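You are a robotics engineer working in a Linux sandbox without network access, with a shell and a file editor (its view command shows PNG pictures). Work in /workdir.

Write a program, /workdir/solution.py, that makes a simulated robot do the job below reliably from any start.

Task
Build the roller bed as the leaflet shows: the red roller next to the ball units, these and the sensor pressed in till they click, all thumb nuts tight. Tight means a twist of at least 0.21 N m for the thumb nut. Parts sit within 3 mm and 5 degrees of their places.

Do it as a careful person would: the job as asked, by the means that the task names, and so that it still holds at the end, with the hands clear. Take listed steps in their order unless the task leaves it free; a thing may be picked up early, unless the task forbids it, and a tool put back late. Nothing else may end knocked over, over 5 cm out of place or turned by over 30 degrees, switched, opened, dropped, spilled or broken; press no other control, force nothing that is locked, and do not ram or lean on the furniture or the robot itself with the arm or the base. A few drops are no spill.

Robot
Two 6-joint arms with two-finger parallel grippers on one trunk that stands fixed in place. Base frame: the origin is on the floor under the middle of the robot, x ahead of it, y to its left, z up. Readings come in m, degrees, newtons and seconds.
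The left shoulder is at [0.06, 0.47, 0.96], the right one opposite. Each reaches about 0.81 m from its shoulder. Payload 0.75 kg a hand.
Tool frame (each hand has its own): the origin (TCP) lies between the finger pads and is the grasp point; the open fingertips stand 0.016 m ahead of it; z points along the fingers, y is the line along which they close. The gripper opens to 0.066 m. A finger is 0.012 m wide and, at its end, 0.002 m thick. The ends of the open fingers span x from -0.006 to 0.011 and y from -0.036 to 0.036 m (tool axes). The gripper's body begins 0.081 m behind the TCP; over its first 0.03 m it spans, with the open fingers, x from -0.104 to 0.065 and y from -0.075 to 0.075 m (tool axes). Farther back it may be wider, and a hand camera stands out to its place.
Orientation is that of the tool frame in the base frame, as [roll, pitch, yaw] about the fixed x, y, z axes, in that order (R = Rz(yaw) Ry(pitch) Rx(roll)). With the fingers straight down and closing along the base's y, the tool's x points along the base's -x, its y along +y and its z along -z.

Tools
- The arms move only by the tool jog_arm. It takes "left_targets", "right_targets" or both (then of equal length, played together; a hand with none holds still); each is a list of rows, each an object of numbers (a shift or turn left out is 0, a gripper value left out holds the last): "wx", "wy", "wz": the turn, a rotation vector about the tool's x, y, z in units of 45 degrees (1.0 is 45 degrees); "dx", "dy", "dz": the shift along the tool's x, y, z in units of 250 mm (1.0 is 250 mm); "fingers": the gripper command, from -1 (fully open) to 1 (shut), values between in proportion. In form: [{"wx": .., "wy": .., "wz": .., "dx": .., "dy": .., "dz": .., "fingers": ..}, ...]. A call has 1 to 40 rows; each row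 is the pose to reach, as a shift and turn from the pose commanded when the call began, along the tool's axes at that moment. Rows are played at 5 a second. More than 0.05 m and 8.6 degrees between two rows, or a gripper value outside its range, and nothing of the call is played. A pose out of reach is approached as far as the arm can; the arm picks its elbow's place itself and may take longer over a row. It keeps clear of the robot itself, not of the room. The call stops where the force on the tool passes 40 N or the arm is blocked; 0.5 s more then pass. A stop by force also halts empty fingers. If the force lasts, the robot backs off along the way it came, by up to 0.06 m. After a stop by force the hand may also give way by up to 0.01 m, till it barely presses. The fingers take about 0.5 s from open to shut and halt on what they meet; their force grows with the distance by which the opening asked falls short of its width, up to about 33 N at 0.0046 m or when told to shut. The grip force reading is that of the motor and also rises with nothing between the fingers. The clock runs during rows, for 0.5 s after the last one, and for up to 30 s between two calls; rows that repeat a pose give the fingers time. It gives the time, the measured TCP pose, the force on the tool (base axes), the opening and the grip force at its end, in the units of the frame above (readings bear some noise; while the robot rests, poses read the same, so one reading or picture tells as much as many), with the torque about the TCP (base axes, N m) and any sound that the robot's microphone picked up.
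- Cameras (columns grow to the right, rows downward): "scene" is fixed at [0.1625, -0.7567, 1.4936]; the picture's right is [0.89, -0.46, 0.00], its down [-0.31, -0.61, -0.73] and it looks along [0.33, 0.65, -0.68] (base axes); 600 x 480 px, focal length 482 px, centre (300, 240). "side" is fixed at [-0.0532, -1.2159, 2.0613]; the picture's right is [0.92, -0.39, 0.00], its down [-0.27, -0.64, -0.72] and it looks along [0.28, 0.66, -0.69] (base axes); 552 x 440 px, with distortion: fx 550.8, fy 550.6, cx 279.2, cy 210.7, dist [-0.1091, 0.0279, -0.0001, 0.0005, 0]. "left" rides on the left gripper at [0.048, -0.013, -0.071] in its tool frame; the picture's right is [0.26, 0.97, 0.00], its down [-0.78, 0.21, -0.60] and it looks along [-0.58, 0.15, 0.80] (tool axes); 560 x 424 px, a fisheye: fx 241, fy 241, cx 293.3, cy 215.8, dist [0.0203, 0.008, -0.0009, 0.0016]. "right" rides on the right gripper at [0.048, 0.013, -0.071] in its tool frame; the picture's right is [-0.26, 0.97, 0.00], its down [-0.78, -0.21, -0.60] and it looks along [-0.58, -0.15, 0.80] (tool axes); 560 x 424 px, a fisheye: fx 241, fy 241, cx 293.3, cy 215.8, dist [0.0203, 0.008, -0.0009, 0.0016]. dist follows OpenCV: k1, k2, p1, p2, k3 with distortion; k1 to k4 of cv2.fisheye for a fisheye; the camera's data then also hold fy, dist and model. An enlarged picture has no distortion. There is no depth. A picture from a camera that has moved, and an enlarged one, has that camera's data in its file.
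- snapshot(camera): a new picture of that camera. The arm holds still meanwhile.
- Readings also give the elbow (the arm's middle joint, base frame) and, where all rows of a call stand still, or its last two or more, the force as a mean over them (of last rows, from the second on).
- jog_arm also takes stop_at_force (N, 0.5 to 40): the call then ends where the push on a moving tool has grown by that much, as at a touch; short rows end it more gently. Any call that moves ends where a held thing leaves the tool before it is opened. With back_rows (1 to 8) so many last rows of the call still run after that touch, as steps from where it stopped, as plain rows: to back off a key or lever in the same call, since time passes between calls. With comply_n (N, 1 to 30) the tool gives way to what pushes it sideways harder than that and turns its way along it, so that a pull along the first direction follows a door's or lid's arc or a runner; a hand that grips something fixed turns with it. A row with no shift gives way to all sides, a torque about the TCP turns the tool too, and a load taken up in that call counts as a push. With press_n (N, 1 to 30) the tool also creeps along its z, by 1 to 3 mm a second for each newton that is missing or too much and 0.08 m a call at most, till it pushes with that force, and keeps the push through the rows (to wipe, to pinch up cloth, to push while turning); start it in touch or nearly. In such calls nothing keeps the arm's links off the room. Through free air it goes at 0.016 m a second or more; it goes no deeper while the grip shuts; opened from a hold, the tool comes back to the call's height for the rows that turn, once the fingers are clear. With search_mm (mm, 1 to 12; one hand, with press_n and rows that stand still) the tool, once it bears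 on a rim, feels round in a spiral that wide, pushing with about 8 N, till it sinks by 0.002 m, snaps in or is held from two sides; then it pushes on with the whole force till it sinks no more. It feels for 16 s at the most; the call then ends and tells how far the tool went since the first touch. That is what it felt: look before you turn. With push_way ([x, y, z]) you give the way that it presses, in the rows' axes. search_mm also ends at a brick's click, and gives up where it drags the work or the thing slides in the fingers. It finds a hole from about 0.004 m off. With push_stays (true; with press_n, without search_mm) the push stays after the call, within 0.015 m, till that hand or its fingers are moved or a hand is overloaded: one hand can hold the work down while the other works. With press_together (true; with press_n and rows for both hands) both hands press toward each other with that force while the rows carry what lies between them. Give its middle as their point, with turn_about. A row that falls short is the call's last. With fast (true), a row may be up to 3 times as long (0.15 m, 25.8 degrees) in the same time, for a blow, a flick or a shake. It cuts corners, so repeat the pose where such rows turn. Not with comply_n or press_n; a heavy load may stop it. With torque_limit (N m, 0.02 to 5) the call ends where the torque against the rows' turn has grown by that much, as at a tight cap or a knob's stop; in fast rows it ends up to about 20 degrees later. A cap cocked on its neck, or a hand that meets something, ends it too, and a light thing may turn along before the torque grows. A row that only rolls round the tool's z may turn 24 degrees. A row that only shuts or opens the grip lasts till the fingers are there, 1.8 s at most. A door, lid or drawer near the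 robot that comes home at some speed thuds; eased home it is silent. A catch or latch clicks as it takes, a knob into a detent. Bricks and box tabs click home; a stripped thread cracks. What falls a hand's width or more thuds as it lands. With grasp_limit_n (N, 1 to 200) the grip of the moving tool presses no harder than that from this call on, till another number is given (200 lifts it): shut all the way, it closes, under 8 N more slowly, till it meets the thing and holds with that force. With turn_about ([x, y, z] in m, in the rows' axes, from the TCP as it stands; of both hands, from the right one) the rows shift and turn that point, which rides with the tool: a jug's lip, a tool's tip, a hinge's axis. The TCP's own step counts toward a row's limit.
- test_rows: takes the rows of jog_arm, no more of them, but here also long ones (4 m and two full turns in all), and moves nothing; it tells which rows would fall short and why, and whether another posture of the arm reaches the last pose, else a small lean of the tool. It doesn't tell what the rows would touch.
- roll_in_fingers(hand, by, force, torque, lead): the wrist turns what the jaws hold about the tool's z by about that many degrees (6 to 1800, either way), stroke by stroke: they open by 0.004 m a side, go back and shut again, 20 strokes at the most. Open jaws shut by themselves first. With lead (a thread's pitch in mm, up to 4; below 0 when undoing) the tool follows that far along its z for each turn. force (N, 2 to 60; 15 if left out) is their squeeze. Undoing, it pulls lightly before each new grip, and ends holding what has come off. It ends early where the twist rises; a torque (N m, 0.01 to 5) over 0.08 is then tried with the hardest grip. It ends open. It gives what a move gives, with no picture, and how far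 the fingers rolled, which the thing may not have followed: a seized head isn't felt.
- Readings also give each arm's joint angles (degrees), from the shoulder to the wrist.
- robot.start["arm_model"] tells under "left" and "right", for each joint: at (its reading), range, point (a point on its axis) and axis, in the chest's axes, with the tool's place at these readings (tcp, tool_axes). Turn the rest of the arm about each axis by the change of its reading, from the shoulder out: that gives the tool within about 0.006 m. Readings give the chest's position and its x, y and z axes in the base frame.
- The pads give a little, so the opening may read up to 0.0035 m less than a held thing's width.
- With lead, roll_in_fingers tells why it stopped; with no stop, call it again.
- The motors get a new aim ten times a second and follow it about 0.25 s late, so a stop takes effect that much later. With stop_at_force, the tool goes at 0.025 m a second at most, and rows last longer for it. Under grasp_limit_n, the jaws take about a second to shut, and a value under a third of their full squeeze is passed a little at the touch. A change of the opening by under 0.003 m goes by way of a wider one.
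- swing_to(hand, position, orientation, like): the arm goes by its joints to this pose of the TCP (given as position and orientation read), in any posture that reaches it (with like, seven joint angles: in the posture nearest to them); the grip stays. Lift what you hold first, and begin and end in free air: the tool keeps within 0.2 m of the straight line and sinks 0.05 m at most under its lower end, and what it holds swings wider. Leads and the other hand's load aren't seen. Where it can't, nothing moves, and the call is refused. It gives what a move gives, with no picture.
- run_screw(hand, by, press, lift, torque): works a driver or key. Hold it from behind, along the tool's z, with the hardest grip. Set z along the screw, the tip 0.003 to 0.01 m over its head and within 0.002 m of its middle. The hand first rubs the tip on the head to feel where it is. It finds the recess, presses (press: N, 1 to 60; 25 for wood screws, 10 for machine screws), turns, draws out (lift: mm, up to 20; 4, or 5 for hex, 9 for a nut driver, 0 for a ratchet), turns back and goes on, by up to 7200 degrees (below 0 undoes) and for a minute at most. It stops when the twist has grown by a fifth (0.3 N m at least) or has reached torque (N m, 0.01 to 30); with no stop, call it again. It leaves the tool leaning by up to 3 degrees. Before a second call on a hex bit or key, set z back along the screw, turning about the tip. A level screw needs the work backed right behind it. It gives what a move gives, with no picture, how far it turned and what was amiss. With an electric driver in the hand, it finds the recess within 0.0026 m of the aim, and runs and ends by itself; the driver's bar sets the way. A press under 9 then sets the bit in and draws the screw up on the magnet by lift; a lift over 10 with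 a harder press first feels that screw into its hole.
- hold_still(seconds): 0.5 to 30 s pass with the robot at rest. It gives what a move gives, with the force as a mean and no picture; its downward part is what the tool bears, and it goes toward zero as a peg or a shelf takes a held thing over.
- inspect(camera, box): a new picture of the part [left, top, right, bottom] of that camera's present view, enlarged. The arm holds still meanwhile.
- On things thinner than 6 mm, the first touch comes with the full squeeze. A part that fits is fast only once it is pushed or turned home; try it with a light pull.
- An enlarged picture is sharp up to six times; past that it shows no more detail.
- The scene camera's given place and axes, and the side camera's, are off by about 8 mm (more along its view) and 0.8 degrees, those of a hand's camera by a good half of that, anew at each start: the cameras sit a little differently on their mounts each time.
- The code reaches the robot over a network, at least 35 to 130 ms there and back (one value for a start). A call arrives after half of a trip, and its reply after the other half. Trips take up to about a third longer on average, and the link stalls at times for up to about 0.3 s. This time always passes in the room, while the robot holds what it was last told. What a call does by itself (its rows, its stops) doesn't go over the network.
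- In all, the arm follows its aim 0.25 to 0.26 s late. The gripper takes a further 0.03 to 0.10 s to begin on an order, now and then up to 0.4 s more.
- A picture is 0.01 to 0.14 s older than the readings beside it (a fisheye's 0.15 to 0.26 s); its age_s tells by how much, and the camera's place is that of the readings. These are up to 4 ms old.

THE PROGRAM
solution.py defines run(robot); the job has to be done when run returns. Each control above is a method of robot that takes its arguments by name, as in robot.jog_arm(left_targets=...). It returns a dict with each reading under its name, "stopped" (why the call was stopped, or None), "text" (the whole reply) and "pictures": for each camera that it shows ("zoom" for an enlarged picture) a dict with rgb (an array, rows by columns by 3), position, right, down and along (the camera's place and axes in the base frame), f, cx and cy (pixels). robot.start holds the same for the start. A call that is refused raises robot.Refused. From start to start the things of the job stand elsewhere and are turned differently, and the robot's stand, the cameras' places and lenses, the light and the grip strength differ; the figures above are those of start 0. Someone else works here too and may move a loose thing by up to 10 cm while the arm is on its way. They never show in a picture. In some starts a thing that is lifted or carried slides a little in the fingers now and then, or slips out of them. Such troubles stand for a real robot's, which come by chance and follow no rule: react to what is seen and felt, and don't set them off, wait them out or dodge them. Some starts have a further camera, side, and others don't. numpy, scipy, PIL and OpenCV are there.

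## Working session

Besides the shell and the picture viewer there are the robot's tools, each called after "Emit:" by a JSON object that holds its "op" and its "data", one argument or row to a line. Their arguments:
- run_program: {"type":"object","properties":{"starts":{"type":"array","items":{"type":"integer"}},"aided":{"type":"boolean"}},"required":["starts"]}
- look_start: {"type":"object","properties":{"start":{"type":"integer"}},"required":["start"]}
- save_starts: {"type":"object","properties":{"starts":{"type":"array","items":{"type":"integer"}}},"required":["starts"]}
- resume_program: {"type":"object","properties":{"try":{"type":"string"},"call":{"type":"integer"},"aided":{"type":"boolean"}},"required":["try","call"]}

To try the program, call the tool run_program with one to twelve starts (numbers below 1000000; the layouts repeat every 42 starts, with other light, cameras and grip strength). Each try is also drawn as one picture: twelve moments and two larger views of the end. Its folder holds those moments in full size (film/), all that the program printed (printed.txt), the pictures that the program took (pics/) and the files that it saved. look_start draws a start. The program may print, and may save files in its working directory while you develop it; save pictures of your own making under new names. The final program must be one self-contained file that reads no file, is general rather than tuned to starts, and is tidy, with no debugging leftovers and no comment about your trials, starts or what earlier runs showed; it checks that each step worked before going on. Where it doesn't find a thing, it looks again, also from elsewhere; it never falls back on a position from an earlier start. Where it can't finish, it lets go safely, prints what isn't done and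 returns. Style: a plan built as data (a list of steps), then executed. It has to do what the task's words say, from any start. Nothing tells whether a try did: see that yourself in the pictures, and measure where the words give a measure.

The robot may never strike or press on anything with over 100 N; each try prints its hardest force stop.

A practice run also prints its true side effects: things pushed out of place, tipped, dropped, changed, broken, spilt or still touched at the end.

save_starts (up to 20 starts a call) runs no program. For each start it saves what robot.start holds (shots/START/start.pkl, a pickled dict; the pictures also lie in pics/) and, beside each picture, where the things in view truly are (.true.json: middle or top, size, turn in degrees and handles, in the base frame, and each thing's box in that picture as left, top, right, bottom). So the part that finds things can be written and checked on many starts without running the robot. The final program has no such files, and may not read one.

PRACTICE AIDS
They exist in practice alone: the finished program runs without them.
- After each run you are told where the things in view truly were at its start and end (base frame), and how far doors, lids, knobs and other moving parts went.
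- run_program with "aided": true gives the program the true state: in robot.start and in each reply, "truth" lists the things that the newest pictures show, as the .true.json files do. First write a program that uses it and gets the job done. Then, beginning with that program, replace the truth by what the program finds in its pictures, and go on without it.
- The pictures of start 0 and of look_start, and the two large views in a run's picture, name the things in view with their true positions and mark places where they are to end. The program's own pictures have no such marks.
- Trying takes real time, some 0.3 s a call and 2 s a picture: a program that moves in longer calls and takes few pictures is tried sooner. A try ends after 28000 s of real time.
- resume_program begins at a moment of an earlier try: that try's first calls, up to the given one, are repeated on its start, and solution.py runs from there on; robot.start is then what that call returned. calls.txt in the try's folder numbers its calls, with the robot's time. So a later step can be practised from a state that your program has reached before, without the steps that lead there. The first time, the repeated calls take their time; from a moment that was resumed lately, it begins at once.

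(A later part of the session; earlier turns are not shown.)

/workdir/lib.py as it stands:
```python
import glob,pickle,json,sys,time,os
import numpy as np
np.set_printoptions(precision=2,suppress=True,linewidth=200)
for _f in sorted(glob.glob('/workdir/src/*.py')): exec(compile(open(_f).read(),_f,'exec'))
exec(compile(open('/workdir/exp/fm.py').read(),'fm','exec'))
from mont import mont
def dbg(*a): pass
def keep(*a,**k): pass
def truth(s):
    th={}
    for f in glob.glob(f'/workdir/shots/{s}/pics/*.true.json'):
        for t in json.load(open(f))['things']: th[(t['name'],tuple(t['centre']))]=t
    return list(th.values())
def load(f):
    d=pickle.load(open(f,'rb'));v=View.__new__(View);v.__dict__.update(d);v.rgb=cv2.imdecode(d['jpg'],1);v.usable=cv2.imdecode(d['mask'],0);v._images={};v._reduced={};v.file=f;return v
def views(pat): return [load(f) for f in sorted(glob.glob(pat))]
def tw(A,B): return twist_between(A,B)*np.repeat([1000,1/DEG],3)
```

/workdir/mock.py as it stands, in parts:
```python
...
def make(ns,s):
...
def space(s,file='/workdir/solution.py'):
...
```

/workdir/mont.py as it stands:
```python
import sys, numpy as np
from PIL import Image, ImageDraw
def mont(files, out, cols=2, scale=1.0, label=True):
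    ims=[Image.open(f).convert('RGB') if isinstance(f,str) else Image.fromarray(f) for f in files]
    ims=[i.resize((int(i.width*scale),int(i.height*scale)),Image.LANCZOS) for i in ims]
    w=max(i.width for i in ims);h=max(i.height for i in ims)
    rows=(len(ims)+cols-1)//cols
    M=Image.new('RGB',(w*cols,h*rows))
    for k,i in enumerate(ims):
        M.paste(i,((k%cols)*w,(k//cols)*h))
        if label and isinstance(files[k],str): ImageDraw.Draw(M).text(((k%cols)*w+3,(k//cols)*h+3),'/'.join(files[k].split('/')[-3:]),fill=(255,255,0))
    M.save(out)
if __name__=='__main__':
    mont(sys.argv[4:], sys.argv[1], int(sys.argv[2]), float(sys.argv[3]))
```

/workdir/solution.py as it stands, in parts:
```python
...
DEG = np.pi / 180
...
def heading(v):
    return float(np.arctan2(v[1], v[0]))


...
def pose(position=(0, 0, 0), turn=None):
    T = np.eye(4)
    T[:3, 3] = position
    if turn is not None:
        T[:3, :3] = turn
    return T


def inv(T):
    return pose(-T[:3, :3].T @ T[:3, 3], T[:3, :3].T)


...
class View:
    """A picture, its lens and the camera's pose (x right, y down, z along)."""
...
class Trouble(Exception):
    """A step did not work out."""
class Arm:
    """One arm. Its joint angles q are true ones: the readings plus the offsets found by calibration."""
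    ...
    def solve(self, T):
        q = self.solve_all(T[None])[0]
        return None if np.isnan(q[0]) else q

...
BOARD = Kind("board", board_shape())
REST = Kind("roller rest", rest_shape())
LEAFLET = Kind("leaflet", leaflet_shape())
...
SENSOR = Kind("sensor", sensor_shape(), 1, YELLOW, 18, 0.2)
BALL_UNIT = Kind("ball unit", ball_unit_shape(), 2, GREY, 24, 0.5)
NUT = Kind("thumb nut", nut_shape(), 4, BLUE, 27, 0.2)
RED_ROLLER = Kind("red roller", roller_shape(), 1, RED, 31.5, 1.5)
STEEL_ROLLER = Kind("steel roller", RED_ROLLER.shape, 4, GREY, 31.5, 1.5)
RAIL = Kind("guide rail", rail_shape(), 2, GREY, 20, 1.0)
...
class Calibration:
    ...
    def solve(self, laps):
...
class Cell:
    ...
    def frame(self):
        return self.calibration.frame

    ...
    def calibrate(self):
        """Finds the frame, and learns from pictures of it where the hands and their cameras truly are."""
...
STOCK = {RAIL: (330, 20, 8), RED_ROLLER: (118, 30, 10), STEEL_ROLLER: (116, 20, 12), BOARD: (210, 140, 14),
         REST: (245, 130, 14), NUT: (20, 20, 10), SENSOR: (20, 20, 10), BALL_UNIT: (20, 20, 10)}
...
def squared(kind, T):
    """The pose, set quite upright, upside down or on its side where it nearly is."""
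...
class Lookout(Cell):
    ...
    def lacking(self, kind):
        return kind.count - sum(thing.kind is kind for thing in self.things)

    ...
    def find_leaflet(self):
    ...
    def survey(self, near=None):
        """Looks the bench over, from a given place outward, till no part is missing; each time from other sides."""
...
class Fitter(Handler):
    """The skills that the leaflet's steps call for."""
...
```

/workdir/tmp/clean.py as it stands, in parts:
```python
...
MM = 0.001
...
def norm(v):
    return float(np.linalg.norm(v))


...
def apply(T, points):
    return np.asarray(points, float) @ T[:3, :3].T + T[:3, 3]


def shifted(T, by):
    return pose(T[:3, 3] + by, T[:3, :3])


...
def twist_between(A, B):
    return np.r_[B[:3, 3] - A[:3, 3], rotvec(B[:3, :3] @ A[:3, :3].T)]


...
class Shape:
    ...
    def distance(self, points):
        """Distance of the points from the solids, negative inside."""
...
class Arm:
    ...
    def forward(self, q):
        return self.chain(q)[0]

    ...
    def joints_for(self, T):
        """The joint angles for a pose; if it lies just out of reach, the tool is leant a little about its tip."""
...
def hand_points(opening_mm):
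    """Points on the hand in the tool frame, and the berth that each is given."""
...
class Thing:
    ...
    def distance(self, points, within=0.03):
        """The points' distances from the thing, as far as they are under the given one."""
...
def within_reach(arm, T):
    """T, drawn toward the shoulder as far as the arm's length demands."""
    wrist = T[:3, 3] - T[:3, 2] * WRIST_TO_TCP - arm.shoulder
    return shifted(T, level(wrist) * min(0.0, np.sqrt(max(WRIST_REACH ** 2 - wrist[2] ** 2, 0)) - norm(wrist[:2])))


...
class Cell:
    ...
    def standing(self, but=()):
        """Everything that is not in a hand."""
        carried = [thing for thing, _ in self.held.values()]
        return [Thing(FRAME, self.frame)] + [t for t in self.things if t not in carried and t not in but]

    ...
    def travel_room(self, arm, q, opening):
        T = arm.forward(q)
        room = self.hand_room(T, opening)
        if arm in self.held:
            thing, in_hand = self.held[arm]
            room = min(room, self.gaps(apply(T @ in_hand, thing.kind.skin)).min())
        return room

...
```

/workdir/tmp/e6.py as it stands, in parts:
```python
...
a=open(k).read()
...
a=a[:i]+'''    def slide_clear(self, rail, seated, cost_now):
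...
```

```bash
cd /workdir && ls runs/032_start35 runs/032_start35/film; cat mock.py | head -150; cat exp/mkw.py; cat ml; cat build.sh; nproc
```

```text
runs/032_start35:
calls.txt
film
film.png
pics
printed.txt
solution.py

runs/032_start35/film:
00_0s.png
01_30s.png
02_63s.png
03_101s.png
04_131s.png
05_212s.png
06_271s.png
07_342s.png
08_434s.png
09_572s.png
10_725s.png
11_884s.png
"""kinematic stand-in for the robot, to catch plain coding errors before a real try"""
import pickle,sys,os,numpy as np,json,glob
from scipy.spatial.transform import Rotation
def make(ns,s):
    class R:
        class Refused(Exception): pass
        def __init__(r):
            r.start=pickle.load(open(f'/workdir/shots/{s%42}/start.pkl','rb'));r.t=0;r.n=0;r.pics=0
            th={}
            for f in glob.glob(f'/workdir/shots/{s%42}/pics/*.true.json'):
                for t in json.load(open(f))['things']: th[(t['name'],tuple(t['centre']))]=t
            r.start['truth']=list(th.values());r.a={h:ns['Arm'](r,h) for h in('left','right')}
        def reply(r):
            d=dict(stopped=None,text='',time=r.t);r.n+=1
            for h,a in r.a.items():
                q=a.solve(a.command)
                if q is None: print('MOCK: command out of reach',h);q=a.read
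                else: q=q+ns['SAG']*a.weight_torques(q)
                a.read=q;T=a.forward(q)
                d.update({h+'_position':T[:3,3].tolist(),h+'_orientation':Rotation.from_matrix(T[:3,:3]).as_euler('xyz',degrees=True).tolist(),h+'_joint angles':np.insert(np.degrees(q)*a.signs,2,0).tolist(),h+'_opening':a.opening,h+'_wrist_force':[0,0,0],h+'_torque':[0,0,0],h+'_grasp_force':0})
            return d
        def jog_arm(r,**k):
            for h,a in r.a.items():
                rows=k.get(h+'_targets')
                if not rows: continue
                M=np.array([[0]*6]+[[w[x] for x in('dx','dy','dz','wx','wy','wz')] for w in rows])*np.repeat([.25,np.pi/4],3);D=np.diff(M,axis=0);f=3 if k.get('fast') else 1
                assert len(rows)<=40 and np.linalg.norm(D[:,:3],axis=1).max()<=.05*f and np.linalg.norm(D[:,3:],axis=1).max()<=np.radians(8.6*f)
                a.command=a.command@ns['nudged'](np.eye(4),M[-1]);n=len(rows)
                for w in rows:
                    if 'fingers' in w: a.opening=max(ns['WIDTH'][0],(1-w['fingers'])/2*.066)
            r.t+=.6+.2*n;d=r.reply()
            if ns.get('SNAP'): d['text']='a snap'
            if 'torque_limit' in k:
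                r.strokes=getattr(r,'strokes',0)+1
                if r.strokes%6>2 or k['torque_limit']>.2: d['stopped']='the torque rose'
            return d
        def swing_to(r,hand,position,orientation,like=None):
            r.a[hand].command=ns['pose'](position,Rotation.from_euler('xyz',orientation,degrees=True).as_matrix());r.t+=2;return r.reply()
        def hold_still(r,seconds): r.t+=seconds;return r.reply()
        def roll_in_fingers(r,**k): return r.reply()
        def snapshot(r,camera): r.pics+=1;return dict(stopped=None,text='',pictures={camera:r.start['pictures'][camera]})
        def inspect(r,camera,box): r.pics+=1;return dict(stopped=None,text='',pictures={'zoom':r.start['pictures'][camera]})
    return R()
def space(s,file='/workdir/solution.py'):
    d=f'/workdir/tmp/mock_start{s}';os.makedirs(d,exist_ok=True);os.chdir(d)
    ns={'__name__':'sol'};exec(compile(open(file).read(),file,'exec'),ns)
    W=pickle.load(open('/workdir/exp/worlds/%s.pkl'%(s%42 if s<42000 else 's%d'%s),'rb'));F=W['frame'];F=ns['pose']((*F[:2,3],.74),ns['rot_z'](ns['heading'](F[:,0])))
    ns['fit_edges']=lambda views,shape,guess,*a,**k: ns['Fit'](F if shape is ns['FRAME'].shape else guess,np.eye(6)*1e6,0.8,600)
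    ns['keep']=lambda *a,**k:None;ns['search_edges']=lambda v,sh,poses,*a,**k:list(poses);ns['MOCK_FRAME']=F
    ns['WIDTH']=[0.02];ns['likeness']=lambda *a:1.0;ns['shown']=lambda *a:1.0;L=ns['Lookout'];Fi=ns['Fitter'];ns['Spy'].__getattr__
    def match(view,kind,poses,*a):
        f=ns['Fit'](poses[0],np.eye(6)*1e6,0.8,600);f.edges=f.colours=f.credit=.8;return f
    ns['match']=match
    def survey(c,near=None):
        if len(c.things)<6: c.things=[t for t in c.things if t.kind in(ns['BACKDROP'],ns['DECK'])]+[ns['Thing'](ns[k],T) for k,T in W['things']]
    L.survey=survey;L.seek=lambda c,t:None;L.find_leaflet=lambda c:None;old=Fi.close_look
    def close_look(c,arm,thing,*a): ns['WIDTH'][0]=thing.kind.width;return old(c,arm,thing,*a)
    Fi.close_look=close_look;op=Fi.press
    def press(c,*a): ns['SNAP']=1;op(c,*a);ns['SNAP']=0
    Fi.press=press;L.recognise=lambda c,thing,sight,view,reach:match(view,thing.kind,[thing.pose])
    return ns
if __name__=='__main__':
    for s in map(int,sys.argv[1:]):
        ns=space(s);r=make(ns,s);ns['run'](r);print(s,'ok time %.0f calls %d pics %d'%(r.t,r.n,r.pics))
"""mkw.py run start... : worlds for the mock from a run's first survey"""
from lib import *
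NAMES={id(globals()[k]):k for k in 'FRAME BOARD REST LEAFLET SENSOR BALL_UNIT NUT RED_ROLLER STEEL_ROLLER RAIL'.split()}
for s in sys.argv[2:]:
    d=f'runs/{sys.argv[1]}_start{s}'
    c=Lookout.__new__(Lookout);c.held={};c.sought_in_vain=[];c.surveys=1
    vs=[load(f) for f in sorted(glob.glob(d+'/v/*tile*')) if pickle.load(open(f,'rb'))['call']<=82];c.calibration=type('C',(),dict(frame=vs[0].frame))
    c.leaflet=Thing(LEAFLET,vs[0].leaflet);c.things=[c.leaflet];c.refine_leaflet(vs);c.take_stock(vs,0.34)
    print(s,len(vs),len(c.things),c.frame[:2,3]*1000,(c.leaflet.pose-c.frame)[:2,3]*1000,[k.name for k in STOCK if c.lacking(k)])
    pickle.dump(dict(frame=c.frame,things=[(NAMES[id(t.kind)],squared(t.kind,t.pose)) for t in c.things]),open('exp/worlds/%d.pkl'%(int(s)%42),'wb'))
#!/bin/sh
grep -E "${2:-leg|TROUBLE|rail grip|stopovers|strokes|slide}" /workdir/tmp/mock_start$1/log.txt | sed -E 's/^\[[0-9 ]*\] //; s/ +/ /g' | cut -c1-110 | awk '!s[$0]++' | head -${N:-40}
#!/bin/sh
cd /workdir; cat src/*.py dev.py "$@" > solution.py; python3 -m py_compile solution.py
2
```

View /workdir/runs/032_start35/film.png

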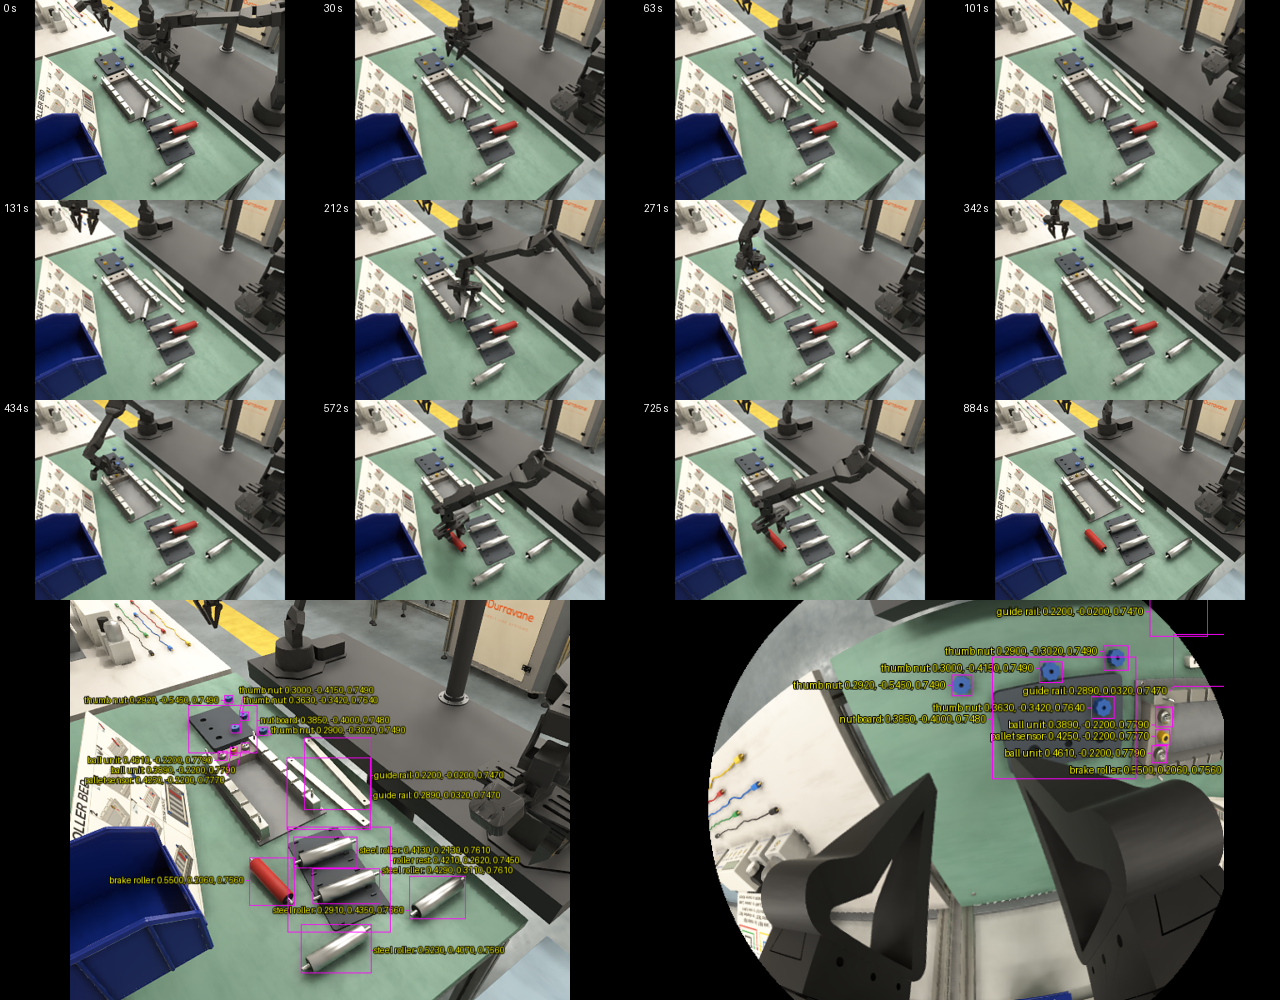

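```bash
cd /workdir && ls shots | tr '\n' ' '; ls exp exp/worlds; python3 - <<'E'
import json,glob
th={}
for f in glob.glob('/workdir/shots/35/pics/*.true.json'):
    for t in json.load(open(f))['things']: th[(t['name'],tuple(t['centre']))]=t
for k,t in th.items(): print({a:b for a,b in t.items() if a!='box'})
E
cat dev.py; cat exp/x0.py
```

```text
0 1 10 11 12 13 14 15 16 17 18 19 2 20 21 22 23 24 25 26 27 28 29 3 4 5 6 7 8 9 exp:
a1.py
a2.py
a3.py
a4.py
a5.py
a6.py
a7.py
a8.py
b1.py
c1.py
c2.py
c3.py
c4.py
c5.py
c6.py
c7.py
c8.py
c9.py
cal.pkl
cal2.pkl
chk.py
ds.py
e1.py
e2.py
e3.py
e4.py
e5.py
e5m.py
eg.py
ext.py
ext2.py
far.py
far2.py
far3.py
fm.py
frames.pkl
g1.py
g2.py
g3.py
geo.py
gl.py
h1.py
inj.py
ins.py
k1.py
kin0.py
known.py
l1.py
m1.py
m10.py
m11.py
m12.py
m13.py
m14.py
m2.py
m3.py
m4.py
m5.py
m6.py
m7.py
m8.py
m9.py
m9s.py
map.py
mkw.py
mount_0_left.pkl
mount_0_right.pkl
mount_12_left.pkl
mount_12_right.pkl
mount_2_left.pkl
mount_2_right.pkl
nutex.py
nuttq.py
nutturns.py
p1.py
p2.py
p3.py
pl.py
r1.py
r26.py
rend.py
rs.py
s2.py
settle.py
shiftw.py
sv.py
t1.py
t1o.py
tq.py
w.py
worlds
x0.py
x1.py
x2.py
x3.py
x4.py
xr.py

exp/worlds:
1.pkl
10.pkl
12.pkl
13.pkl
14.pkl
17.pkl
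19.pkl
2.pkl
20.pkl
21.pkl
22.pkl
23.pkl
24.pkl
25.pkl
26.pkl
27.pkl
28.pkl
29.pkl
3.pkl
4.pkl
6.pkl
7.pkl
8.pkl
9.pkl
s42028.pkl
import pickle,time,os
np.set_printoptions(precision=2,suppress=True,linewidth=200)
_LOG=open('log.txt','w');_NOW=[0,0]
def dbg(*a):
    print('[%d %.0f %.0f]'%(_NOW[0],_NOW[1],time.process_time()),*a,file=_LOG,flush=True)
class Spy:
    def __init__(s,robot):
        s._r=robot;s.start=dict(robot.start);s.Refused=robot.Refused;s.truth=list(robot.start.get('truth') or [])
        s.start['pictures']=dict(s.start.get('pictures') or {})
        for h in HANDS:
            if h not in s.start['pictures']: s.start['pictures'].update(s.snapshot(camera=h)['pictures'])
    def __getattr__(s,name):
        f=getattr(s._r,name)
        def call(**k):
            _NOW[0]+=1;r=f(**k);_NOW[1]=r.get('time',_NOW[1])
            if r.get('truth'): s.truth=r['truth']
            if r.get('stopped'): dbg('STOPPED',name,r['stopped'])
            for l in r['text'].split('\n'):
                if 'sound' in l or 'heard' in l: dbg('SOUND',l)
            return r
        return call
_VIEWS=[0]
def keep(view,tag,**extra):
    os.makedirs('v',exist_ok=True);_VIEWS[0]+=1
    d={k:v for k,v in view.__dict__.items() if not k.startswith('_') and k not in('rgb','usable')}
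    d.update(extra,jpg=cv2.imencode('.jpg',view.rgb,[cv2.IMWRITE_JPEG_QUALITY,97,cv2.IMWRITE_JPEG_SAMPLING_FACTOR,cv2.IMWRITE_JPEG_SAMPLING_FACTOR_444])[1],mask=cv2.imencode('.png',view.usable)[1],call=_NOW[0])
    pickle.dump(d,open('v/%03d_%s.pkl'%(_VIEWS[0],tag),'wb'))
KINDS={'steel roller':STEEL_ROLLER,'brake roller':RED_ROLLER,'guide rail':RAIL,'ball unit':BALL_UNIT,'pallet sensor':SENSOR,'thumb nut':NUT,'roller rest':REST,'nut board':BOARD}
NAMES={id(globals()[k]):k for k in 'FRAME BOARD REST LEAFLET SENSOR BALL_UNIT NUT RED_ROLLER STEEL_ROLLER RAIL'.split()}
def from_truth(ts):
    out=[]
    for t in ts:
        k=KINDS.get(t['name'])
        if k is None: continue
        R=rot_z(t['yaw']*DEG)
        if 'roller' in t['name'] and k is not REST: R=R@rot_x(np.pi/2)
        out.append(Thing(k,pose(np.array(t['centre'])-R@k.middle,R)))
    return out
def tw(A,B): return twist_between(A,B)*np.repeat([1000,1/DEG],3)
START=int(os.getcwd().split('start')[-1]) if 'start' in os.getcwd() else -1
def true_of(f,thing):
    for a,(t,h) in f.held.items(): t.pose=a.tool@h
    c=[t for t in f.robot.truth if KINDS.get(t['name']) is thing.kind and norm(t['centre']-thing.middle)<0.03]
    return ['%s y%.0f t%s'%(np.round(apply(inv(f.frame),t['centre'])*1000),t['yaw'],t.get('tilt')) for t in c]
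```

Emit:
{"op": "save_starts", "data": {
  "starts": [30,31,32,33,34,35,36,37,38,39,40,41]
}}

```text
shots/30: start.pkl, pics/000_scene.true.json, pics/000_right.true.json, pics/000_left.true.json, pics/000_side.true.json
shots/31: start.pkl, pics/000_scene.true.json, pics/000_right.true.json, pics/000_left.true.json, pics/000_side.true.json
shots/32: start.pkl, pics/000_scene.true.json, pics/000_right.true.json, pics/000_left.true.json, pics/000_side.true.json
shots/33: start.pkl, pics/000_scene.true.json, pics/000_right.true.json, pics/000_left.true.json, pics/000_side.true.json
shots/34: start.pkl, pics/000_scene.true.json, pics/000_right.true.json, pics/000_left.true.json, pics/000_side.true.json
shots/35: start.pkl, pics/000_scene.true.json, pics/000_right.true.json, pics/000_left.true.json, pics/000_side.true.json
shots/36: start.pkl, pics/000_scene.true.json, pics/000_right.true.json, pics/000_left.true.json, pics/000_side.true.json
shots/37: start.pkl, pics/000_scene.true.json, pics/000_right.true.json, pics/000_left.true.json, pics/000_side.true.json
shots/38: start.pkl, pics/000_scene.true.json, pics/000_right.true.json, pics/000_left.true.json, pics/000_side.true.json
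shots/39: start.pkl, pics/000_scene.true.json, pics/000_right.true.json, pics/000_left.true.json, pics/000_side.true.json
shots/40: start.pkl, pics/000_scene.true.json, pics/000_right.true.json, pics/000_left.true.json, pics/000_side.true.json
shots/41: start.pkl, pics/000_scene.true.json, pics/000_right.true.json, pics/000_left.true.json, pics/000_side.true.json
```

```bash
cd /workdir && cat lib.py py; ls runs/032_start35/pics | head -100 | tr '\n' ' '; cat runs/032_start35/pics/$(ls runs/032_start35/pics | grep json | sed -n 30p); head -100 runs/032_start35/calls.txt | tr '\n' ';'
```

```text
import glob,pickle,json,sys,time,os
import numpy as np
np.set_printoptions(precision=2,suppress=True,linewidth=200)
for _f in sorted(glob.glob('/workdir/src/*.py')): exec(compile(open(_f).read(),_f,'exec'))
exec(compile(open('/workdir/exp/fm.py').read(),'fm','exec'))
from mont import mont
def dbg(*a): pass
def keep(*a,**k): pass
def truth(s):
    th={}
    for f in glob.glob(f'/workdir/shots/{s}/pics/*.true.json'):
        for t in json.load(open(f))['things']: th[(t['name'],tuple(t['centre']))]=t
    return list(th.values())
def load(f):
    d=pickle.load(open(f,'rb'));v=View.__new__(View);v.__dict__.update(d);v.rgb=cv2.imdecode(d['jpg'],1);v.usable=cv2.imdecode(d['mask'],0);v._images={};v._reduced={};v.file=f;return v
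def views(pat): return [load(f) for f in sorted(glob.glob(pat))]
def tw(A,B): return twist_between(A,B)*np.repeat([1000,1/DEG],3)
#!/bin/sh
PYTHONPATH=/workdir:$PYTHONPATH exec python3 "$@"
000_left.json 000_left.png 000_right.json 000_right.png 000_scene.json 000_scene.png 000_side.json 000_side.png 004_left.json 004_left.png 005_right.json 005_right.png 008_right.json 008_right.png 010_right.json 010_right.png 013_right.json 013_right.png 016_right.json 016_right.png 019_right.json 019_right.png 022_right.json 022_right.png 024_right.json 024_right.png 027_right.json 027_right.png 029_right.json 029_right.png 033_left.json 033_left.png 036_left.json 036_left.png 038_left.json 038_left.png 041_left.json 041_left.png 043_left.json 043_left.png 046_left.json 046_left.png 049_left.json 049_left.png 051_left.json 051_left.png 054_left.json 054_left.png 057_zoom.json 057_zoom.png 059_zoom.json 059_zoom.png 061_zoom.json 061_zoom.png 064_zoom.json 064_zoom.png 066_zoom.json 066_zoom.png 069_zoom.json 069_zoom.png 071_zoom.json 071_zoom.png 073_zoom.json 073_zoom.png 076_zoom.json 076_zoom.png 080_zoom.json 080_zoom.png 082_zoom.json 082_zoom.png 084_zoom.json 084_zoom.png 087_zoom.json 087_zoom.png 089_zoom.json 089_zoom.png 091_zoom.json 091_zoom.png 094_zoom.json 094_zoom.png 096_zoom.json 096_zoom.png 098_zoom.json 098_zoom.png 102_zoom.json 102_zoom.png 104_zoom.json 104_zoom.png 105_left.json 105_left.png 108_zoom.json 108_zoom.png 119_zoom.json 119_zoom.png 121_zoom.json 121_zoom.png 128_zoom.json 128_zoom.png 129_right.json 129_right.png {"position": [0.217, 0.2906, 1.1571], "right": [0.471, 0.8797, -0.0667], "down": [0.7595, -0.3658, 0.5379], "along": [0.4488, -0.304, -0.8404], "f": 469.0, "cx": 285.7, "cy": 594.5, "age_s": 0.164}1 2.1 s swing_to;2 3.6 s swing_to;3 4.7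 s jog_arm;4 4.8 s snapshot;5 4.9 s snapshot;6 9.5 s jog_arm;7 9.5 s snapshot;8 12.9 s jog_arm;9 13.0 s snapshot;10 16.9 s jog_arm;11 16.9 s snapshot;12 22.7 s jog_arm;13 22.8 s snapshot;14 29.9 s jog_arm;15 29.9 s snapshot;16 36.1 s jog_arm;17 36.2 s snapshot;18 39.9 s jog_arm;19 39.9 s snapshot;20 46.6 s jog_arm;21 46.6 s snapshot;22 50.3 s jog_arm;23 50.3 s snapshot;24 54.6 s jog_arm;25 59.4 s jog_arm;26 59.4 s snapshot;27 63.3 s jog_arm;28 63.4 s snapshot;29 68.3 s jog_arm;30 68.3 s snapshot;31 71.4 s jog_arm;32 71.4 s snapshot;33 75.5 s jog_arm;34 75.6 s snapshot;35 79.2 s jog_arm;36 79.3 s snapshot;37 85.9 s jog_arm;38 86.0 s snapshot;39 89.6 s jog_arm;40 89.7 s snapshot;41 95.7 s jog_arm;42 95.8 s snapshot;43 101.2 s jog_arm;44 101.3 s inspect;45 104.1 s jog_arm;46 104.1 s inspect;47 106.5 s jog_arm;48 106.6 s inspect;49 109.4 s jog_arm;50 109.5 s inspect;51 111.8 s jog_arm;52 111.9 s inspect;53 114.7 s jog_arm;54 114.8 s inspect;55 117.7 s jog_arm;56 117.8 s inspect;57 120.4 s jog_arm;58 120.5 s inspect;59 123.0 s jog_arm;60 123.1 s inspect;61 127.5 s jog_arm;62 131.3 s jog_arm;63 131.3 s inspect;64 133.7 s jog_arm;65 133.8 s inspect;66 136.5 s jog_arm;67 136.6 s inspect;68 139.6 s jog_arm;69 139.7 s inspect;70 142.5 s jog_arm;71 142.5 s inspect;72 144.9 s jog_arm;73 145.0 s inspect;74 149.6 s jog_arm;75 149.6 s inspect;76 152.0 s jog_arm;77 152.1 s inspect;78 154.8 s jog_arm;79 154.9 s inspect;80 187.5 s jog_arm;81 191.9 s jog_arm;82 191.9 s inspect;83 195.8 s jog_arm;84 195.9 s inspect;85 197.1 s snapshot;86 212.2 s jog_arm;87 212.2 s inspect;88 214.4 s jog_arm;89 216.1 s jog_arm;90 217.5 s jog_arm;91 218.9 s jog_arm;92 220.2 s jog_arm;93 221.7 s jog_arm;94 223.1 s jog_arm;95 224.8 s jog_arm;96 226.4 s jog_arm;97 226.4 s inspect;98 234.0 s jog_arm;99 234.1 s inspect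;100 237.0 s jog_arm;
```

```bash
cd /workdir && cat runs/032_start35/pics/008_right.json; echo; sed -n 1,60p src/b_vision.py; python3 - <<'E'
import pickle
s=pickle.load(open('/workdir/shots/35/start.pkl','rb'))
print({k:(v if k!='rgb' else v.shape) for k,v in s['pictures']['left'].items()})
E
```

```text
{"position": [0.365, -0.1188, 1.1377], "right": [-0.3288, 0.9388, 0.1019], "down": [0.6991, 0.1694, 0.6946], "along": [0.635, 0.2996, -0.7122], "f": 241.0, "cx": 293.3, "cy": 215.8, "fy": 241.0, "dist": [0.0203, 0.008, -0.0009, 0.0016], "model": "fisheye", "age_s": 0.208}
# ---------------------------------------------------------------- pictures

GREY, GREEN, BLUE, RED, YELLOW = range(5)
CHANNELS = np.array([[0.58, 0.58, 0.58], [-1.4, 2.8, -1.4], [1.2, 0.0, -1.2]])


class View:
    """A picture, its lens and the camera's pose (x right, y down, z along)."""

    def __init__(self, picture):
        self.rgb = np.ascontiguousarray(picture["rgb"], dtype=np.uint8)
        self.focal = np.array([picture["f"], picture.get("fy", picture["f"])], float)
        self.centre = np.array([picture["cx"], picture["cy"]], float) - 0.5
        self.model = picture.get("model")
        self.dist = picture.get("dist")
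        axes = np.column_stack([picture[k] for k in ("right", "down", "along")])
        self.pose = pose(picture["position"], Rotation.from_matrix(axes).as_matrix())
        self.usable = np.ones(self.rgb.shape[:2], np.uint8)
        if self.model == "fisheye":
            self.usable[:] = 0
            cv2.circle(self.usable, tuple(int(c) for c in self.centre), int(1.12 * self.focal[0]), 1, -1)
        self._images, self._reduced = {}, {}

    @property
    def position(self):
        return self.pose[:3, 3]

    def at_scale(self, point, scale):
        """The same view with fewer, quieter pixels: about so many for each mm at that point."""
        own = self.focal[0] * MM / max((point - self.position) @ self.pose[:3, 2], 0.03)
        if self.model == "fisheye":
            own = self.focal[0] * MM / norm(point - self.position)
        times = round(2 * own / scale) / 2
        if times <= 1:
            return self
        if times not in self._reduced:
            small = self._reduced[times] = copy.copy(self)
            size = tuple(int(n / times) for n in self.usable.shape[::-1])
            small.rgb = cv2.resize(self.rgb, size, interpolation=cv2.INTER_AREA)
            small.usable = cv2.resize(self.usable, size, interpolation=cv2.INTER_NEAREST)
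            ratio = np.divide(size, self.usable.shape[::-1])
            small.focal, small.centre = self.focal * ratio, (self.centre + 0.5) * ratio - 0.5
            small._images, small._reduced = {}, {}
        return self._reduced[times]

    def paint(self, image, points, value):
        """Fills in the outline of a convex body."""
        outline = np.round(8 * np.clip(self.project(points), -3000, 3000)).astype(np.int32)
        cv2.fillConvexPoly(image, cv2.convexHull(outline), value, shift=3)

    def blank(self, points):
        """Rules out what lies behind a convex body."""
        self.paint(self.usable, points, 0)
        self._reduced = {}

    def _bent(self, r):
        if self.model == "fisheye":
            a = np.arctan(r)
            return a * np.polyval([*self.dist[::-1], 1.0], a * a)
        if self.model:
{'position': array([0.284 , 0.1091, 1.0509]), 'right': array([-0.2527,  0.9674,  0.0132]), 'down': array([0.7813, 0.196 , 0.5926]), 'along': array([ 0.5708,  0.16  , -0.8053]), 'f': 241.0, 'cx': 293.3, 'cy': 215.8, 'fy': 241.0, 'dist': array([ 0.0203,  0.008 , -0.0009,  0.0016]), 'model': 'fisheye', 'age_s': 0.165, 'rgb': (424, 560, 3)}
```

```bash
cd /workdir && cp solution.py tmp/final032.py && cat > exp/mkw2.py <<'E'
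"""mkw2.py run start... : worlds for the mock from a clean run's pictures"""
from lib import *
from PIL import Image
NAMES={id(globals()[k]):k for k in 'FRAME BOARD REST LEAFLET SENSOR BALL_UNIT NUT RED_ROLLER STEEL_ROLLER RAIL'.split()}
for s in sys.argv[2:]:
    d=f'runs/{sys.argv[1]}_start{s}'
    files=[f for f in sorted(glob.glob(d+'/pics/*.json')) if '/000_' not in f]
    class R:
        start=pickle.load(open(f'shots/{s}/start.pkl','rb'))
        def nxt(r):
            f=files.pop(0);p=json.load(open(f));p['rgb']=np.array(Image.open(f[:-4]+'png').convert('RGB'));r.p=p;return p
        def snapshot(r,camera): return dict(pictures={camera:r.p})
        def inspect(r,camera,box): return dict(pictures={'zoom':r.p})
    r=R();c=Fitter(r)
    if not hasattr(Arm,'_look'): Arm._look=Arm.look
    def look(a,*x,**k):
        T=View(r.nxt()).pose@inv(a.given_mount);o=a.offsets;a.offsets=0*o;q=a.solve(T);a.offsets=o
        if q is None: print('no ik',files[0]);raise Trouble('x')
        a.read=q;return a._look(*x,**k)
    Arm.look=look;Arm.swing=lambda *a:None;globals()['set_fingers']=lambda *a:None;Cell.travel=lambda *a,**k:None
    try:
        c.calibrate();c.find_leaflet();c.survey()
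    except Trouble as e: print(s,e)
    print(s,len(c.things),c.frame[:3,3]*1000,(c.leaflet.pose-c.frame)[:2,3]*1000,heading(c.leaflet.pose[:,0])/DEG,[k.name for k in STOCK if c.lacking(k)],[a.offsets/DEG for a in c.arms],flush=True)
    pickle.dump(dict(frame=c.frame,offsets=[a.offsets for a in c.arms],things=[(NAMES[id(t.kind)],squared(t.kind,t.pose)) for t in c.things if id(t.kind) in NAMES]),open('exp/worlds/%d.pkl'%(int(s)%42),'wb'))
E
(OMP_NUM_THREADS=1 ./py exp/mkw2.py 032 35 31 34 36 30 32 > tmp/w1.txt 2>&1 &) ; time OMP_NUM_THREADS=1 ./py exp/mkw2.py 032 33 37 38 39 40 41; cat tmp/w1.txt
```

```text
Traceback (most recent call last):
  File "/workdir/exp/mkw2.py", line 22, in <module>
    c.calibrate();c.find_leaflet();c.survey()
    ~~~~~~~~~~~^^
  File "/workdir/src/f_cell.py", line 153, in calibrate
    set_fingers(self.arms, FULL_OPENING)
    ~~~~~~~~~~~^^^^^^^^^^^^^^^^^^^^^^^^^
  File "/workdir/src/c_arm.py", line 257, in set_fingers
    move({arm: [(arm.aim(arm.q), opening)] * rows for arm in arms}, **options)
    ~~~~^^^^^^^^^^^^^^^^^^^^^^^^^^^^^^^^^^^^^^^^^^^^^^^^^^^^^^^^^^^^^^^^^^^^^^
  File "/workdir/src/c_arm.py", line 236, in move
    stopped = play(commands, **options)
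  File "/workdir/src/c_arm.py", line 216, in play
    reply = arms[0].robot.jog_arm(**targets, **options)
            ^^^^^^^^^^^^^^^^^^^^^
AttributeError: 'R' object has no attribute 'jog_arm'Traceback (most recent call last):
  File "/workdir/exp/mkw2.py", line 22, in <module>
    c.calibrate();c.find_leaflet();c.survey()
    ~~~~~~~~~~~^^
  File "/workdir/src/f_cell.py", line 153, in calibrate
    set_fingers(self.arms, FULL_OPENING)
    ~~~~~~~~~~~^^^^^^^^^^^^^^^^^^^^^^^^^
  File "/workdir/src/c_arm.py", line 257, in set_fingers
    move({arm: [(arm.aim(arm.q), opening)] * rows for arm in arms}, **options)
    ~~~~^^^^^^^^^^^^^^^^^^^^^^^^^^^^^^^^^^^^^^^^^^^^^^^^^^^^^^^^^^^^^^^^^^^^^^
  File "/workdir/src/c_arm.py", line 236, in move
    stopped = play(commands, **options)
  File "/workdir/src/c_arm.py", line 216, in play
    reply = arms[0].robot.jog_arm(**targets, **options)
            ^^^^^^^^^^^^^^^^^^^^^
AttributeError: 'R' object has no attribute 'jog_arm'

real	0m0.829s
user	0m0.511s
sys	0m0.075s
```

```bash
cd /workdir && sed -i "s/globals()\['set_fingers'\]=lambda \*a:None/__import__('lib').set_fingers=lambda *a:None/" exp/mkw2.py
(OMP_NUM_THREADS=1 ./py exp/mkw2.py 032 35 31 34 36 30 32 > tmp/w1.txt 2>&1 &) ; time OMP_NUM_THREADS=1 ./py exp/mkw2.py 032 33 37 38 39 40 41; sleep 20; cat tmp/w1.txt
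```

```text
33 19 [528.08 -30.27 739.84] [161.96  72.5 ] 6.753108184373242 [] [array([ 0.41, -0.11,  0.15, -0.99, -1.36,  1.96]), array([ 0.23,  0.15, -0.3 , -0.87, -0.13,  1.66])]
37 19 [574.17 -22.12 738.74] [174.1  -75.91] 9.816772455087666 [] [array([0.73, 0.03, 0.43, 1.06, 1.68, 2.19]), array([ 0.58,  0.33, -0.37,  0.33, -0.94, -1.97])]
38 19 [578.88 -39.65 738.43] [ 124.01 -115.27] -3.9987677700609927 [] [array([-1.04,  0.54, -0.97,  0.01, -2.43,  3.67]), array([-1.27,  0.17, -0.05,  0.28,  1.33, -1.32])]
39 19 [574.25 -74.13 738.32] [122.57  44.38] 5.153082885948397 [] [array([-0.05,  0.11,  0.42,  1.81,  0.92,  1.3 ]), array([ 0.34,  0.2 , -0.11,  0.87, -0.79, -3.72])]
40 19 [477.24 -78.16 739.2 ] [233.13 -48.64] -11.179595448213364 [] [array([ 0.39,  0.22, -0.16,  0.14,  0.24,  1.77]), array([-1.41, -0.51,  0.41,  4.29, -0.73, -5.45])]
41 19 [480.33  17.19 739.15] [199.21  27.05] -1.2021776069496102 [] [array([-1.25,  0.44, -0.45,  2.22, -2.36,  0.28]), array([ 0.42, -0.06,  0.17, -1.19, -1.53,  3.66])]
35 19 [429.85 -77.79 739.73] [215.19  76.61] -16.126666132208996 [] [array([-0.88,  0.04,  0.21,  2.6 , -1.88,  4.05]), array([-0.79,  0.14, -0.59,  3.26, -0.55,  3.17])]
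31 19 [477.61 -82.79 737.67] [166.67  68.91] -15.073309311010187 [] [array([ 0.33,  0.22,  0.03, -1.08, -1.44, -0.68]), array([ 0.6 ,  0.35, -0.09, -2.52, -0.15,  0.81])]
34 19 [523.13  19.85 737.94] [202.82 -79.5 ] 6.928652935287486 [] [array([-0.47, -0.09,  0.49,  1.7 ,  0.08, -1.27]), array([ 0.89,  0.49, -0.29, -2.49, -0.06,  3.97])]
36 19 [ 470.65 -134.49  739.35] [194.76 -56.49] -14.442242466488898 [] [array([-0.6 , -0.03,  0.11,  0.04, -1.04,  1.14]), array([-1.05, -0.49,  0.77,  1.17,  1.64,  1.34])]
30 19 [471.49 -74.1  739.41] [234.78 -12.97] 6.171466438177249 [] [array([-0.29,  0.39,  0.04,  2.83,  1.61, -0.67]), array([-0.85,  0.07, -0.49,  4.09,  1.35, -1.88])]
32 19 [526.22 -30.59 738.31] [233.12  39.33] 11.572990818502545 [] [array([ 0.36, -0.04,  0.31, -0.98, -0.79, -0.33]), array([ 0.67,  0.32, -0.24, -1.59, -0.6 ,  0.32])]
real	3m52.091s
user	3m46.675s
sys	0m2.020s
```

```bash
cd /workdir && cat > bdev.sh <<'E'
#!/bin/sh
cd /workdir; cat src/*.py dev.py "$@" > tmp/devsol.py; python3 -m py_compile tmp/devsol.py
E
chmod +x bdev.sh; sed -i "s#file='/workdir/solution.py'#file=os.environ.get('SOL','/workdir/tmp/devsol.py')#" mock.py; ./bdev.sh; export OMP_NUM_THREADS=1; (./py mock.py 35 34 > tmp/m1.txt 2>&1 &); time ./py mock.py 31 36; cat tmp/m1.txt; for s in 35 34 31 36; do echo == $s; ./ml $s 'leg|TROUBLE'; done
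```

```text
== 35
== 34
== 31
== 36Traceback (most recent call last):
  File "/workdir/mock.py", line 64, in <module>
    ns=space(s);r=make(ns,s);ns['run'](r);print(s,'ok time %.0f calls %d pics %d'%(r.t,r.n,r.pics))
                             ~~~~~~~~~^^^
  File "/workdir/tmp/devsol.py", line 2492, in run
    step.carry_out(fitter)
    ~~~~~~~~~~~~~~^^^^^^^^
  File "/workdir/tmp/devsol.py", line 2459, in carry_out
    self.skill(fitter, *((self.kind, self.seat) if self.seat else ()))
    ~~~~~~~~~~^^^^^^^^^^^^^^^^^^^^^^^^^^^^^^^^^^^^^^^^^^^^^^^^^^^^^^^^
  File "/workdir/tmp/devsol.py", line 2238, in fit_peg
    peg = self.choose(kind, seat)
  File "/workdir/tmp/devsol.py", line 2232, in choose
    self.study(thing)
    ~~~~~~~~~~^^^^^^^
  File "/workdir/tmp/devsol.py", line 1650, in study
    dbg("study", kind.name, "%.2f %.2f %.2f" % (fit.edges, fit.colours, fit.credit), tw(thing.pose, fit.pose)[:3], fit.pose[:3, 2])
                                                                                     ^^
NameError: name 'tw' is not defined

real	0m2.475s
user	0m2.088s
sys	0m0.116s
grep: /workdir/tmp/mock_start34/log.txt: No such file or directory
grep: /workdir/tmp/mock_start36/log.txt: No such file or directory
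```

```bash
cd /workdir && ./bdev.sh exp/x0.py; export OMP_NUM_THREADS=1; (./py mock.py 35 34 > tmp/m1.txt 2>&1 &); time ./py mock.py 31 36; cat tmp/m1.txt; for s in 35 34 31 36; do echo == $s; ./ml $s 'leg|TROUBLE'; done
```

```text
The roller bed is built.
31 ok time 1101 calls 431 pics 180
The roller bed is built.
36 ok time 1170 calls 452 pics 191
== 35
leg steel roller left 75 cost 0.5+0.4 then 0.0 [-514.8 -135.78 16. ] [-0. 1. 0.]
leg sensor right -10 cost 0.9+0.9 then 0.0 [140. 0. 24.] [0. 0. 1.]
leg ball unit right 5 cost 0.2+1.0 then 0.0 [140. 36. 24.] [0. 0. 1.]
leg ball unit right 105 cost 0.7+0.8 then 6.0 [265.57 85.4 12. ] [1. 0. 0.]
leg ball unit right -45 cost 1.7+1.8 then 0.0 [140. -36. 24.] [0. 0. 1.]
leg red roller left -100 cost 0.5+0.3 then 3.6 [ -40. -165. 30.] [ 0. -1. 0.]
TROUBLE the left hand finds no free way
leg red roller left -95 cost 0.3+0.3 then 3.6 [ -40. -165. 30.] [ 0. -1. 0.]
leg red roller left -100 cost 0.3+0.3 then 3.6 [ -40. -165. 30.] [ 0. -1. 0.]
== 34
leg sensor right 15 cost 0.4+0.9 then 0.0 [140. 0. 24.] [0. 0. 1.]
leg ball unit right -130 cost 0.9+1.1 then 6.3 [ 414.98 -135.28 12. ] [-0.71 -0.71 0. ]
leg ball unit right 45 cost 1.6+2.1 then 0.0 [140. 36. 24.] [0. 0. 1.]
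leg ball unit right 15 cost 0.2+1.0 then 0.0 [140. -36. 24.] [0. 0. 1.]
leg red roller left -70 cost 2.1+3.3 then 0.0 [84. 0. 38.] [ 0. -1. 0.]
leg steel roller left -75 cost 1.2+1.5 then 0.0 [32. 0. 38.] [ 0. -1. 0.]
leg steel roller left -80 cost 0.2+0.8 then 0.0 [-20. 0. 38.] [ 0. -1. 0.]
leg steel roller left -85 cost 0.3+0.6 then 0.0 [-72. 0. 38.] [ 0. -1. 0.]
leg steel roller left 85 cost 0.5+0.6 then 0.0 [-124. 0. 38.] [ 0. -1. 0.]
leg thumb nut right 5 cost 0.4+0.3 then 3.1 [ 19.82 -185.02 0. ] [0. 0. 1.]
leg thumb nut left 15 cost 0.4+0.2 then 0.0 [-150. 72. 65.] [0. 0. 1.]
leg thumb nut right -25 cost 0.2+0.8 then 0.0 [150. 72. 65.] [0. 0. 1.]
leg thumb nut right 10 cost 0.4+0.3 then 2.9 [ 19.82 -185.02 0. ] [0. 0. 1.]
leg thumb nut left 5 cost 0.3+0.1 then 0.0 [-150. -72. 65.] [0. 0. 1.]
== 31
leg sensor right -10 cost 0.1+0.9 then 0.0 [140. 0. 24.] [0. 0. 1.]
leg ball unit right -5 cost 0.6+1.0 then 0.0 [140. 36. 24.] [0. 0. 1.]
leg ball unit right -10 cost 0.8+0.9 then 0.0 [140. -36. 24.] [0. 0. 1.]
leg red roller left 90 cost 1.6+0.2 then 3.6 [ -80. -165. 30.] [ 0. -1. 0.]
leg red roller right 90 cost 0.2+0.9 then 0.0 [84. 0. 38.] [ 0. -1. 0.]
leg steel roller left -90 cost 0.8+0.2 then 3.3 [ -80. -165. 30.] [ 0. -1. 0.]
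leg steel roller right -90 cost 0.2+0.6 then 0.0 [32. 0. 38.] [ 0. -1. 0.]
leg steel roller left 70 cost 0.6+1.7 then 0.0 [-20. 0. 38.] [ 0. -1. 0.]
leg steel roller left 80 cost 0.3+1.1 then 0.0 [-72. 0. 38.] [ 0. -1. 0.]
leg steel roller left 100 cost 0.5+0.6 then 0.0 [-124. 0. 38.] [ 0. -1. 0.]
leg thumb nut right 135 cost 1.8+2.1 then 5.5 [261.36 -82.9 13.1 ] [-0.7 -0.71 0. ]
leg thumb nut right 45 cost 1.5+1.6 then 0.0 [-150. 72. 65.] [0. 0. 1.]
leg thumb nut right -5 cost 0.5+0.2 then 0.0 [150. 72. 65.] [0. 0. 1.]
leg thumb nut right -25 cost 0.5+0.8 then 0.0 [-150. -72. 65.] [0. 0. 1.]
leg thumb nut right -5 cost 0.2+0.1 then 0.0 [150. -72. 65.] [0. 0. 1.]
== 36
leg steel roller left -95 cost 3.0+0.3 then 0.0 [-515.94 73.68 16. ] [-0.01 1. 0. ]
leg sensor right -10 cost 0.2+0.9 then 0.0 [140. 0. 24.] [0. 0. 1.]
leg ball unit right -15 cost 0.3+1.0 then 0.0 [140. 36. 24.] [0. 0. 1.]
leg ball unit right -10 cost 0.8+0.9 then 0.0 [140. -36. 24.] [0. 0. 1.]
leg red roller left 95 cost 1.0+0.3 then 3.6 [ -80. -165. 30.] [ 0. -1. 0.]
leg red roller right 90 cost 0.2+0.9 then 0.0 [84. 0. 38.] [ 0. -1. 0.]
leg steel roller left 95 cost 0.4+0.3 then 3.3 [ -80. -165. 30.] [ 0. -1. 0.]
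leg steel roller right 90 cost 0.2+0.6 then 0.0 [32. 0. 38.] [ 0. -1. 0.]
leg steel roller left -65 short cost 34.9+4.3 then 0.0 [-20. 0. 38.] [ 0. -1. 0.]
leg steel roller left 70 cost 0.5+1.6 then 0.0 [-72. 0. 38.] [ 0. -1. 0.]
leg steel roller left -80 cost 0.4+0.8 then 0.0 [-124. 0. 38.] [ 0. -1. 0.]
leg thumb nut right 35 cost 1.3+0.6 then 0.0 [-150. 72. 65.] [0. 0. 1.]
leg thumb nut right -5 cost 0.4+0.1 then 0.0 [150. 72. 65.] [0. 0. 1.]
leg thumb nut right 135 cost 1.8+2.2 then 5.5 [241.96 -76.03 13.1 ] [-0.7 -0.72 0. ]
leg thumb nut right 50 cost 1.4+1.5 then 0.0 [-150. -72. 65.] [0. 0. 1.]
leg thumb nut right -25 cost 0.3+0.3 then 0.0 [150. -72. 65.] [0. 0. 1.]
real	3m12.581s
user	3m10.835s
sys	0m0.092s
```

```bash
cd /workdir && cat > exp/way1.py <<'E'
import mock,sys,numpy as np
s=int(sys.argv[1]);ns=mock.space(s);r=mock.make(ns,s);C=ns['Cell'];old=C.way_to;DEG=np.pi/180
def way_to(c,arm,T,opening):
    try: return old(c,arm,T,opening)
    except ns['Trouble']:
        globals().update(ns)
        ends=[arm.tool,T];q_ends=[arm.q,arm.joints_for(T)];print([q/DEG for q in q_ends],[E[:3,3] for E in ends])
        least=[c.travel_room(arm,q,opening) for q in q_ends];print(least)
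        for rise, back in ((0, 0), (0.04, 0), (0.09, 0), (0.06, 0.08), (0.16, 0.04), (0.12, 0.16), (0.25, 0.2)):
            vias = [arm.solve(within_reach(arm, shifted(E, (-back * (E[0, 3] > 0.4), 0, rise * (E[2, 3] < 1.0))))) for E in ends if rise]
            corners = [q_ends[0]] + [q for q in vias if q is not None] + [q_ends[1]]
            path=[]
            for a, b in zip(corners, corners[1:]):
                way = twist_between(arm.forward(a), arm.forward(b))
                n = 1 + int(max(norm(way[:3]) / 0.03, np.abs(b - a).max() / (7 * DEG)))
                path += [a + (b - a) * k / n for k in range(1, n + 1)]
            print(rise,back,[v is not None for v in vias],np.array([c.travel_room(arm,q,opening) for q in path])*1000)
            q=min(path,key=lambda q:c.travel_room(arm,q,opening));P=apply(arm.forward(q),hand_points(round(opening/MM))[0])
            print('   ',arm.forward(q)[:3,3],[(t.kind.name,round(t.distance(P).min()*1000)) for t in c.standing() if t.distance(P).min()<0.025])
        sys.exit()
C.way_to=way_to;ns['run'](r)
E
./py exp/way1.py 35
```

```text
[array([-32.73,  17.71, 117.93,  -1.46,  46.38, -23.2 ]), array([-64.26,  54.1 ,  53.73,  -9.26,  76.74, -61.69])] [array([0.35, 0.28, 0.81]), array([ 0.27, -0.04,  0.8 ])]
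[0.022, np.float64(0.006606744334103298)]
0 0 [] [18.33 14.06 22.   22.   18.83 -0.85  0.99 -0.6  -2.89  0.43  6.61]
    [0.31 0.01 0.8 ] []
0.04 0 [True, True] [22.   22.   22.   22.   22.   22.   22.   22.   18.47 22.   22.   22.    6.61  6.74  6.61]
    [ 0.27 -0.04  0.8 ] []
0.09 0 [True, True] [22.   22.   22.   22.   22.   22.   22.   22.   22.   22.   22.   22.   22.   22.   22.   12.05  7.25  6.61]
    [ 0.27 -0.04  0.8 ] []
0.06 0.08 [True, True] [22.   22.   22.   22.   22.   22.   22.   22.   22.   22.   22.   22.   22.   11.74  6.91  6.61]
    [ 0.27 -0.04  0.8 ] []
0.16 0.04 [True, True] [22.   22.   22.   22.   22.   22.   22.   22.   22.   22.   22.   22.   22.   22.   22.   22.   22.   22.   22.   22.    9.53  8.18  6.61]
    [ 0.27 -0.04  0.8 ] []
0.12 0.16 [True, True] [22.   22.   22.   22.   22.   22.   22.   22.   22.   22.   22.   22.   22.   22.   22.   22.   22.   12.42  7.63  6.61]
    [ 0.27 -0.04  0.8 ] []
0.25 0.2 [True, True] [22.   22.   22.   22.   22.   22.   22.   22.   22.   22.   22.   22.   22.   22.   22.   22.   22.   22.   22.   22.   22.   22.   22.   22.   22.    9.24  7.11  6.61]
    [ 0.27 -0.04  0.8 ] []
```

```bash
cd /workdir && cat tmp/ed.py && cmp solution.py runs/032_start30/solution.py && for s in 31 34 36; do echo == $s; cat runs/032_start$s/printed.txt; done
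```

```text
import re
def sub(f,a,b,n=1):
    f=f if '/' in f else '/workdir/src/'+f;s=open(f).read();assert s.count(a)>=1,(f,a);assert n!=1 or s.count(a)==1,(f,a,s.count(a));open(f,'w').write(s.replace(a,b))
== 31
press in the near ball unit: stopped in row 9 (right hand): the held thing left the tool; the commanded pose is now the measured one
press in the near ball unit: the right hand finds no free way
press in the near ball unit: the ball unit does not go in
The roller bed is built.
== 34
press in the near ball unit: the right hand finds no free way
The roller bed is built.
== 36
lay in the red roller: the red roller has left the fingers
lay in the red roller: the right hand finds no free way
tighten the far left thumb nut: the right hand finds no free way
The roller bed is built.
```

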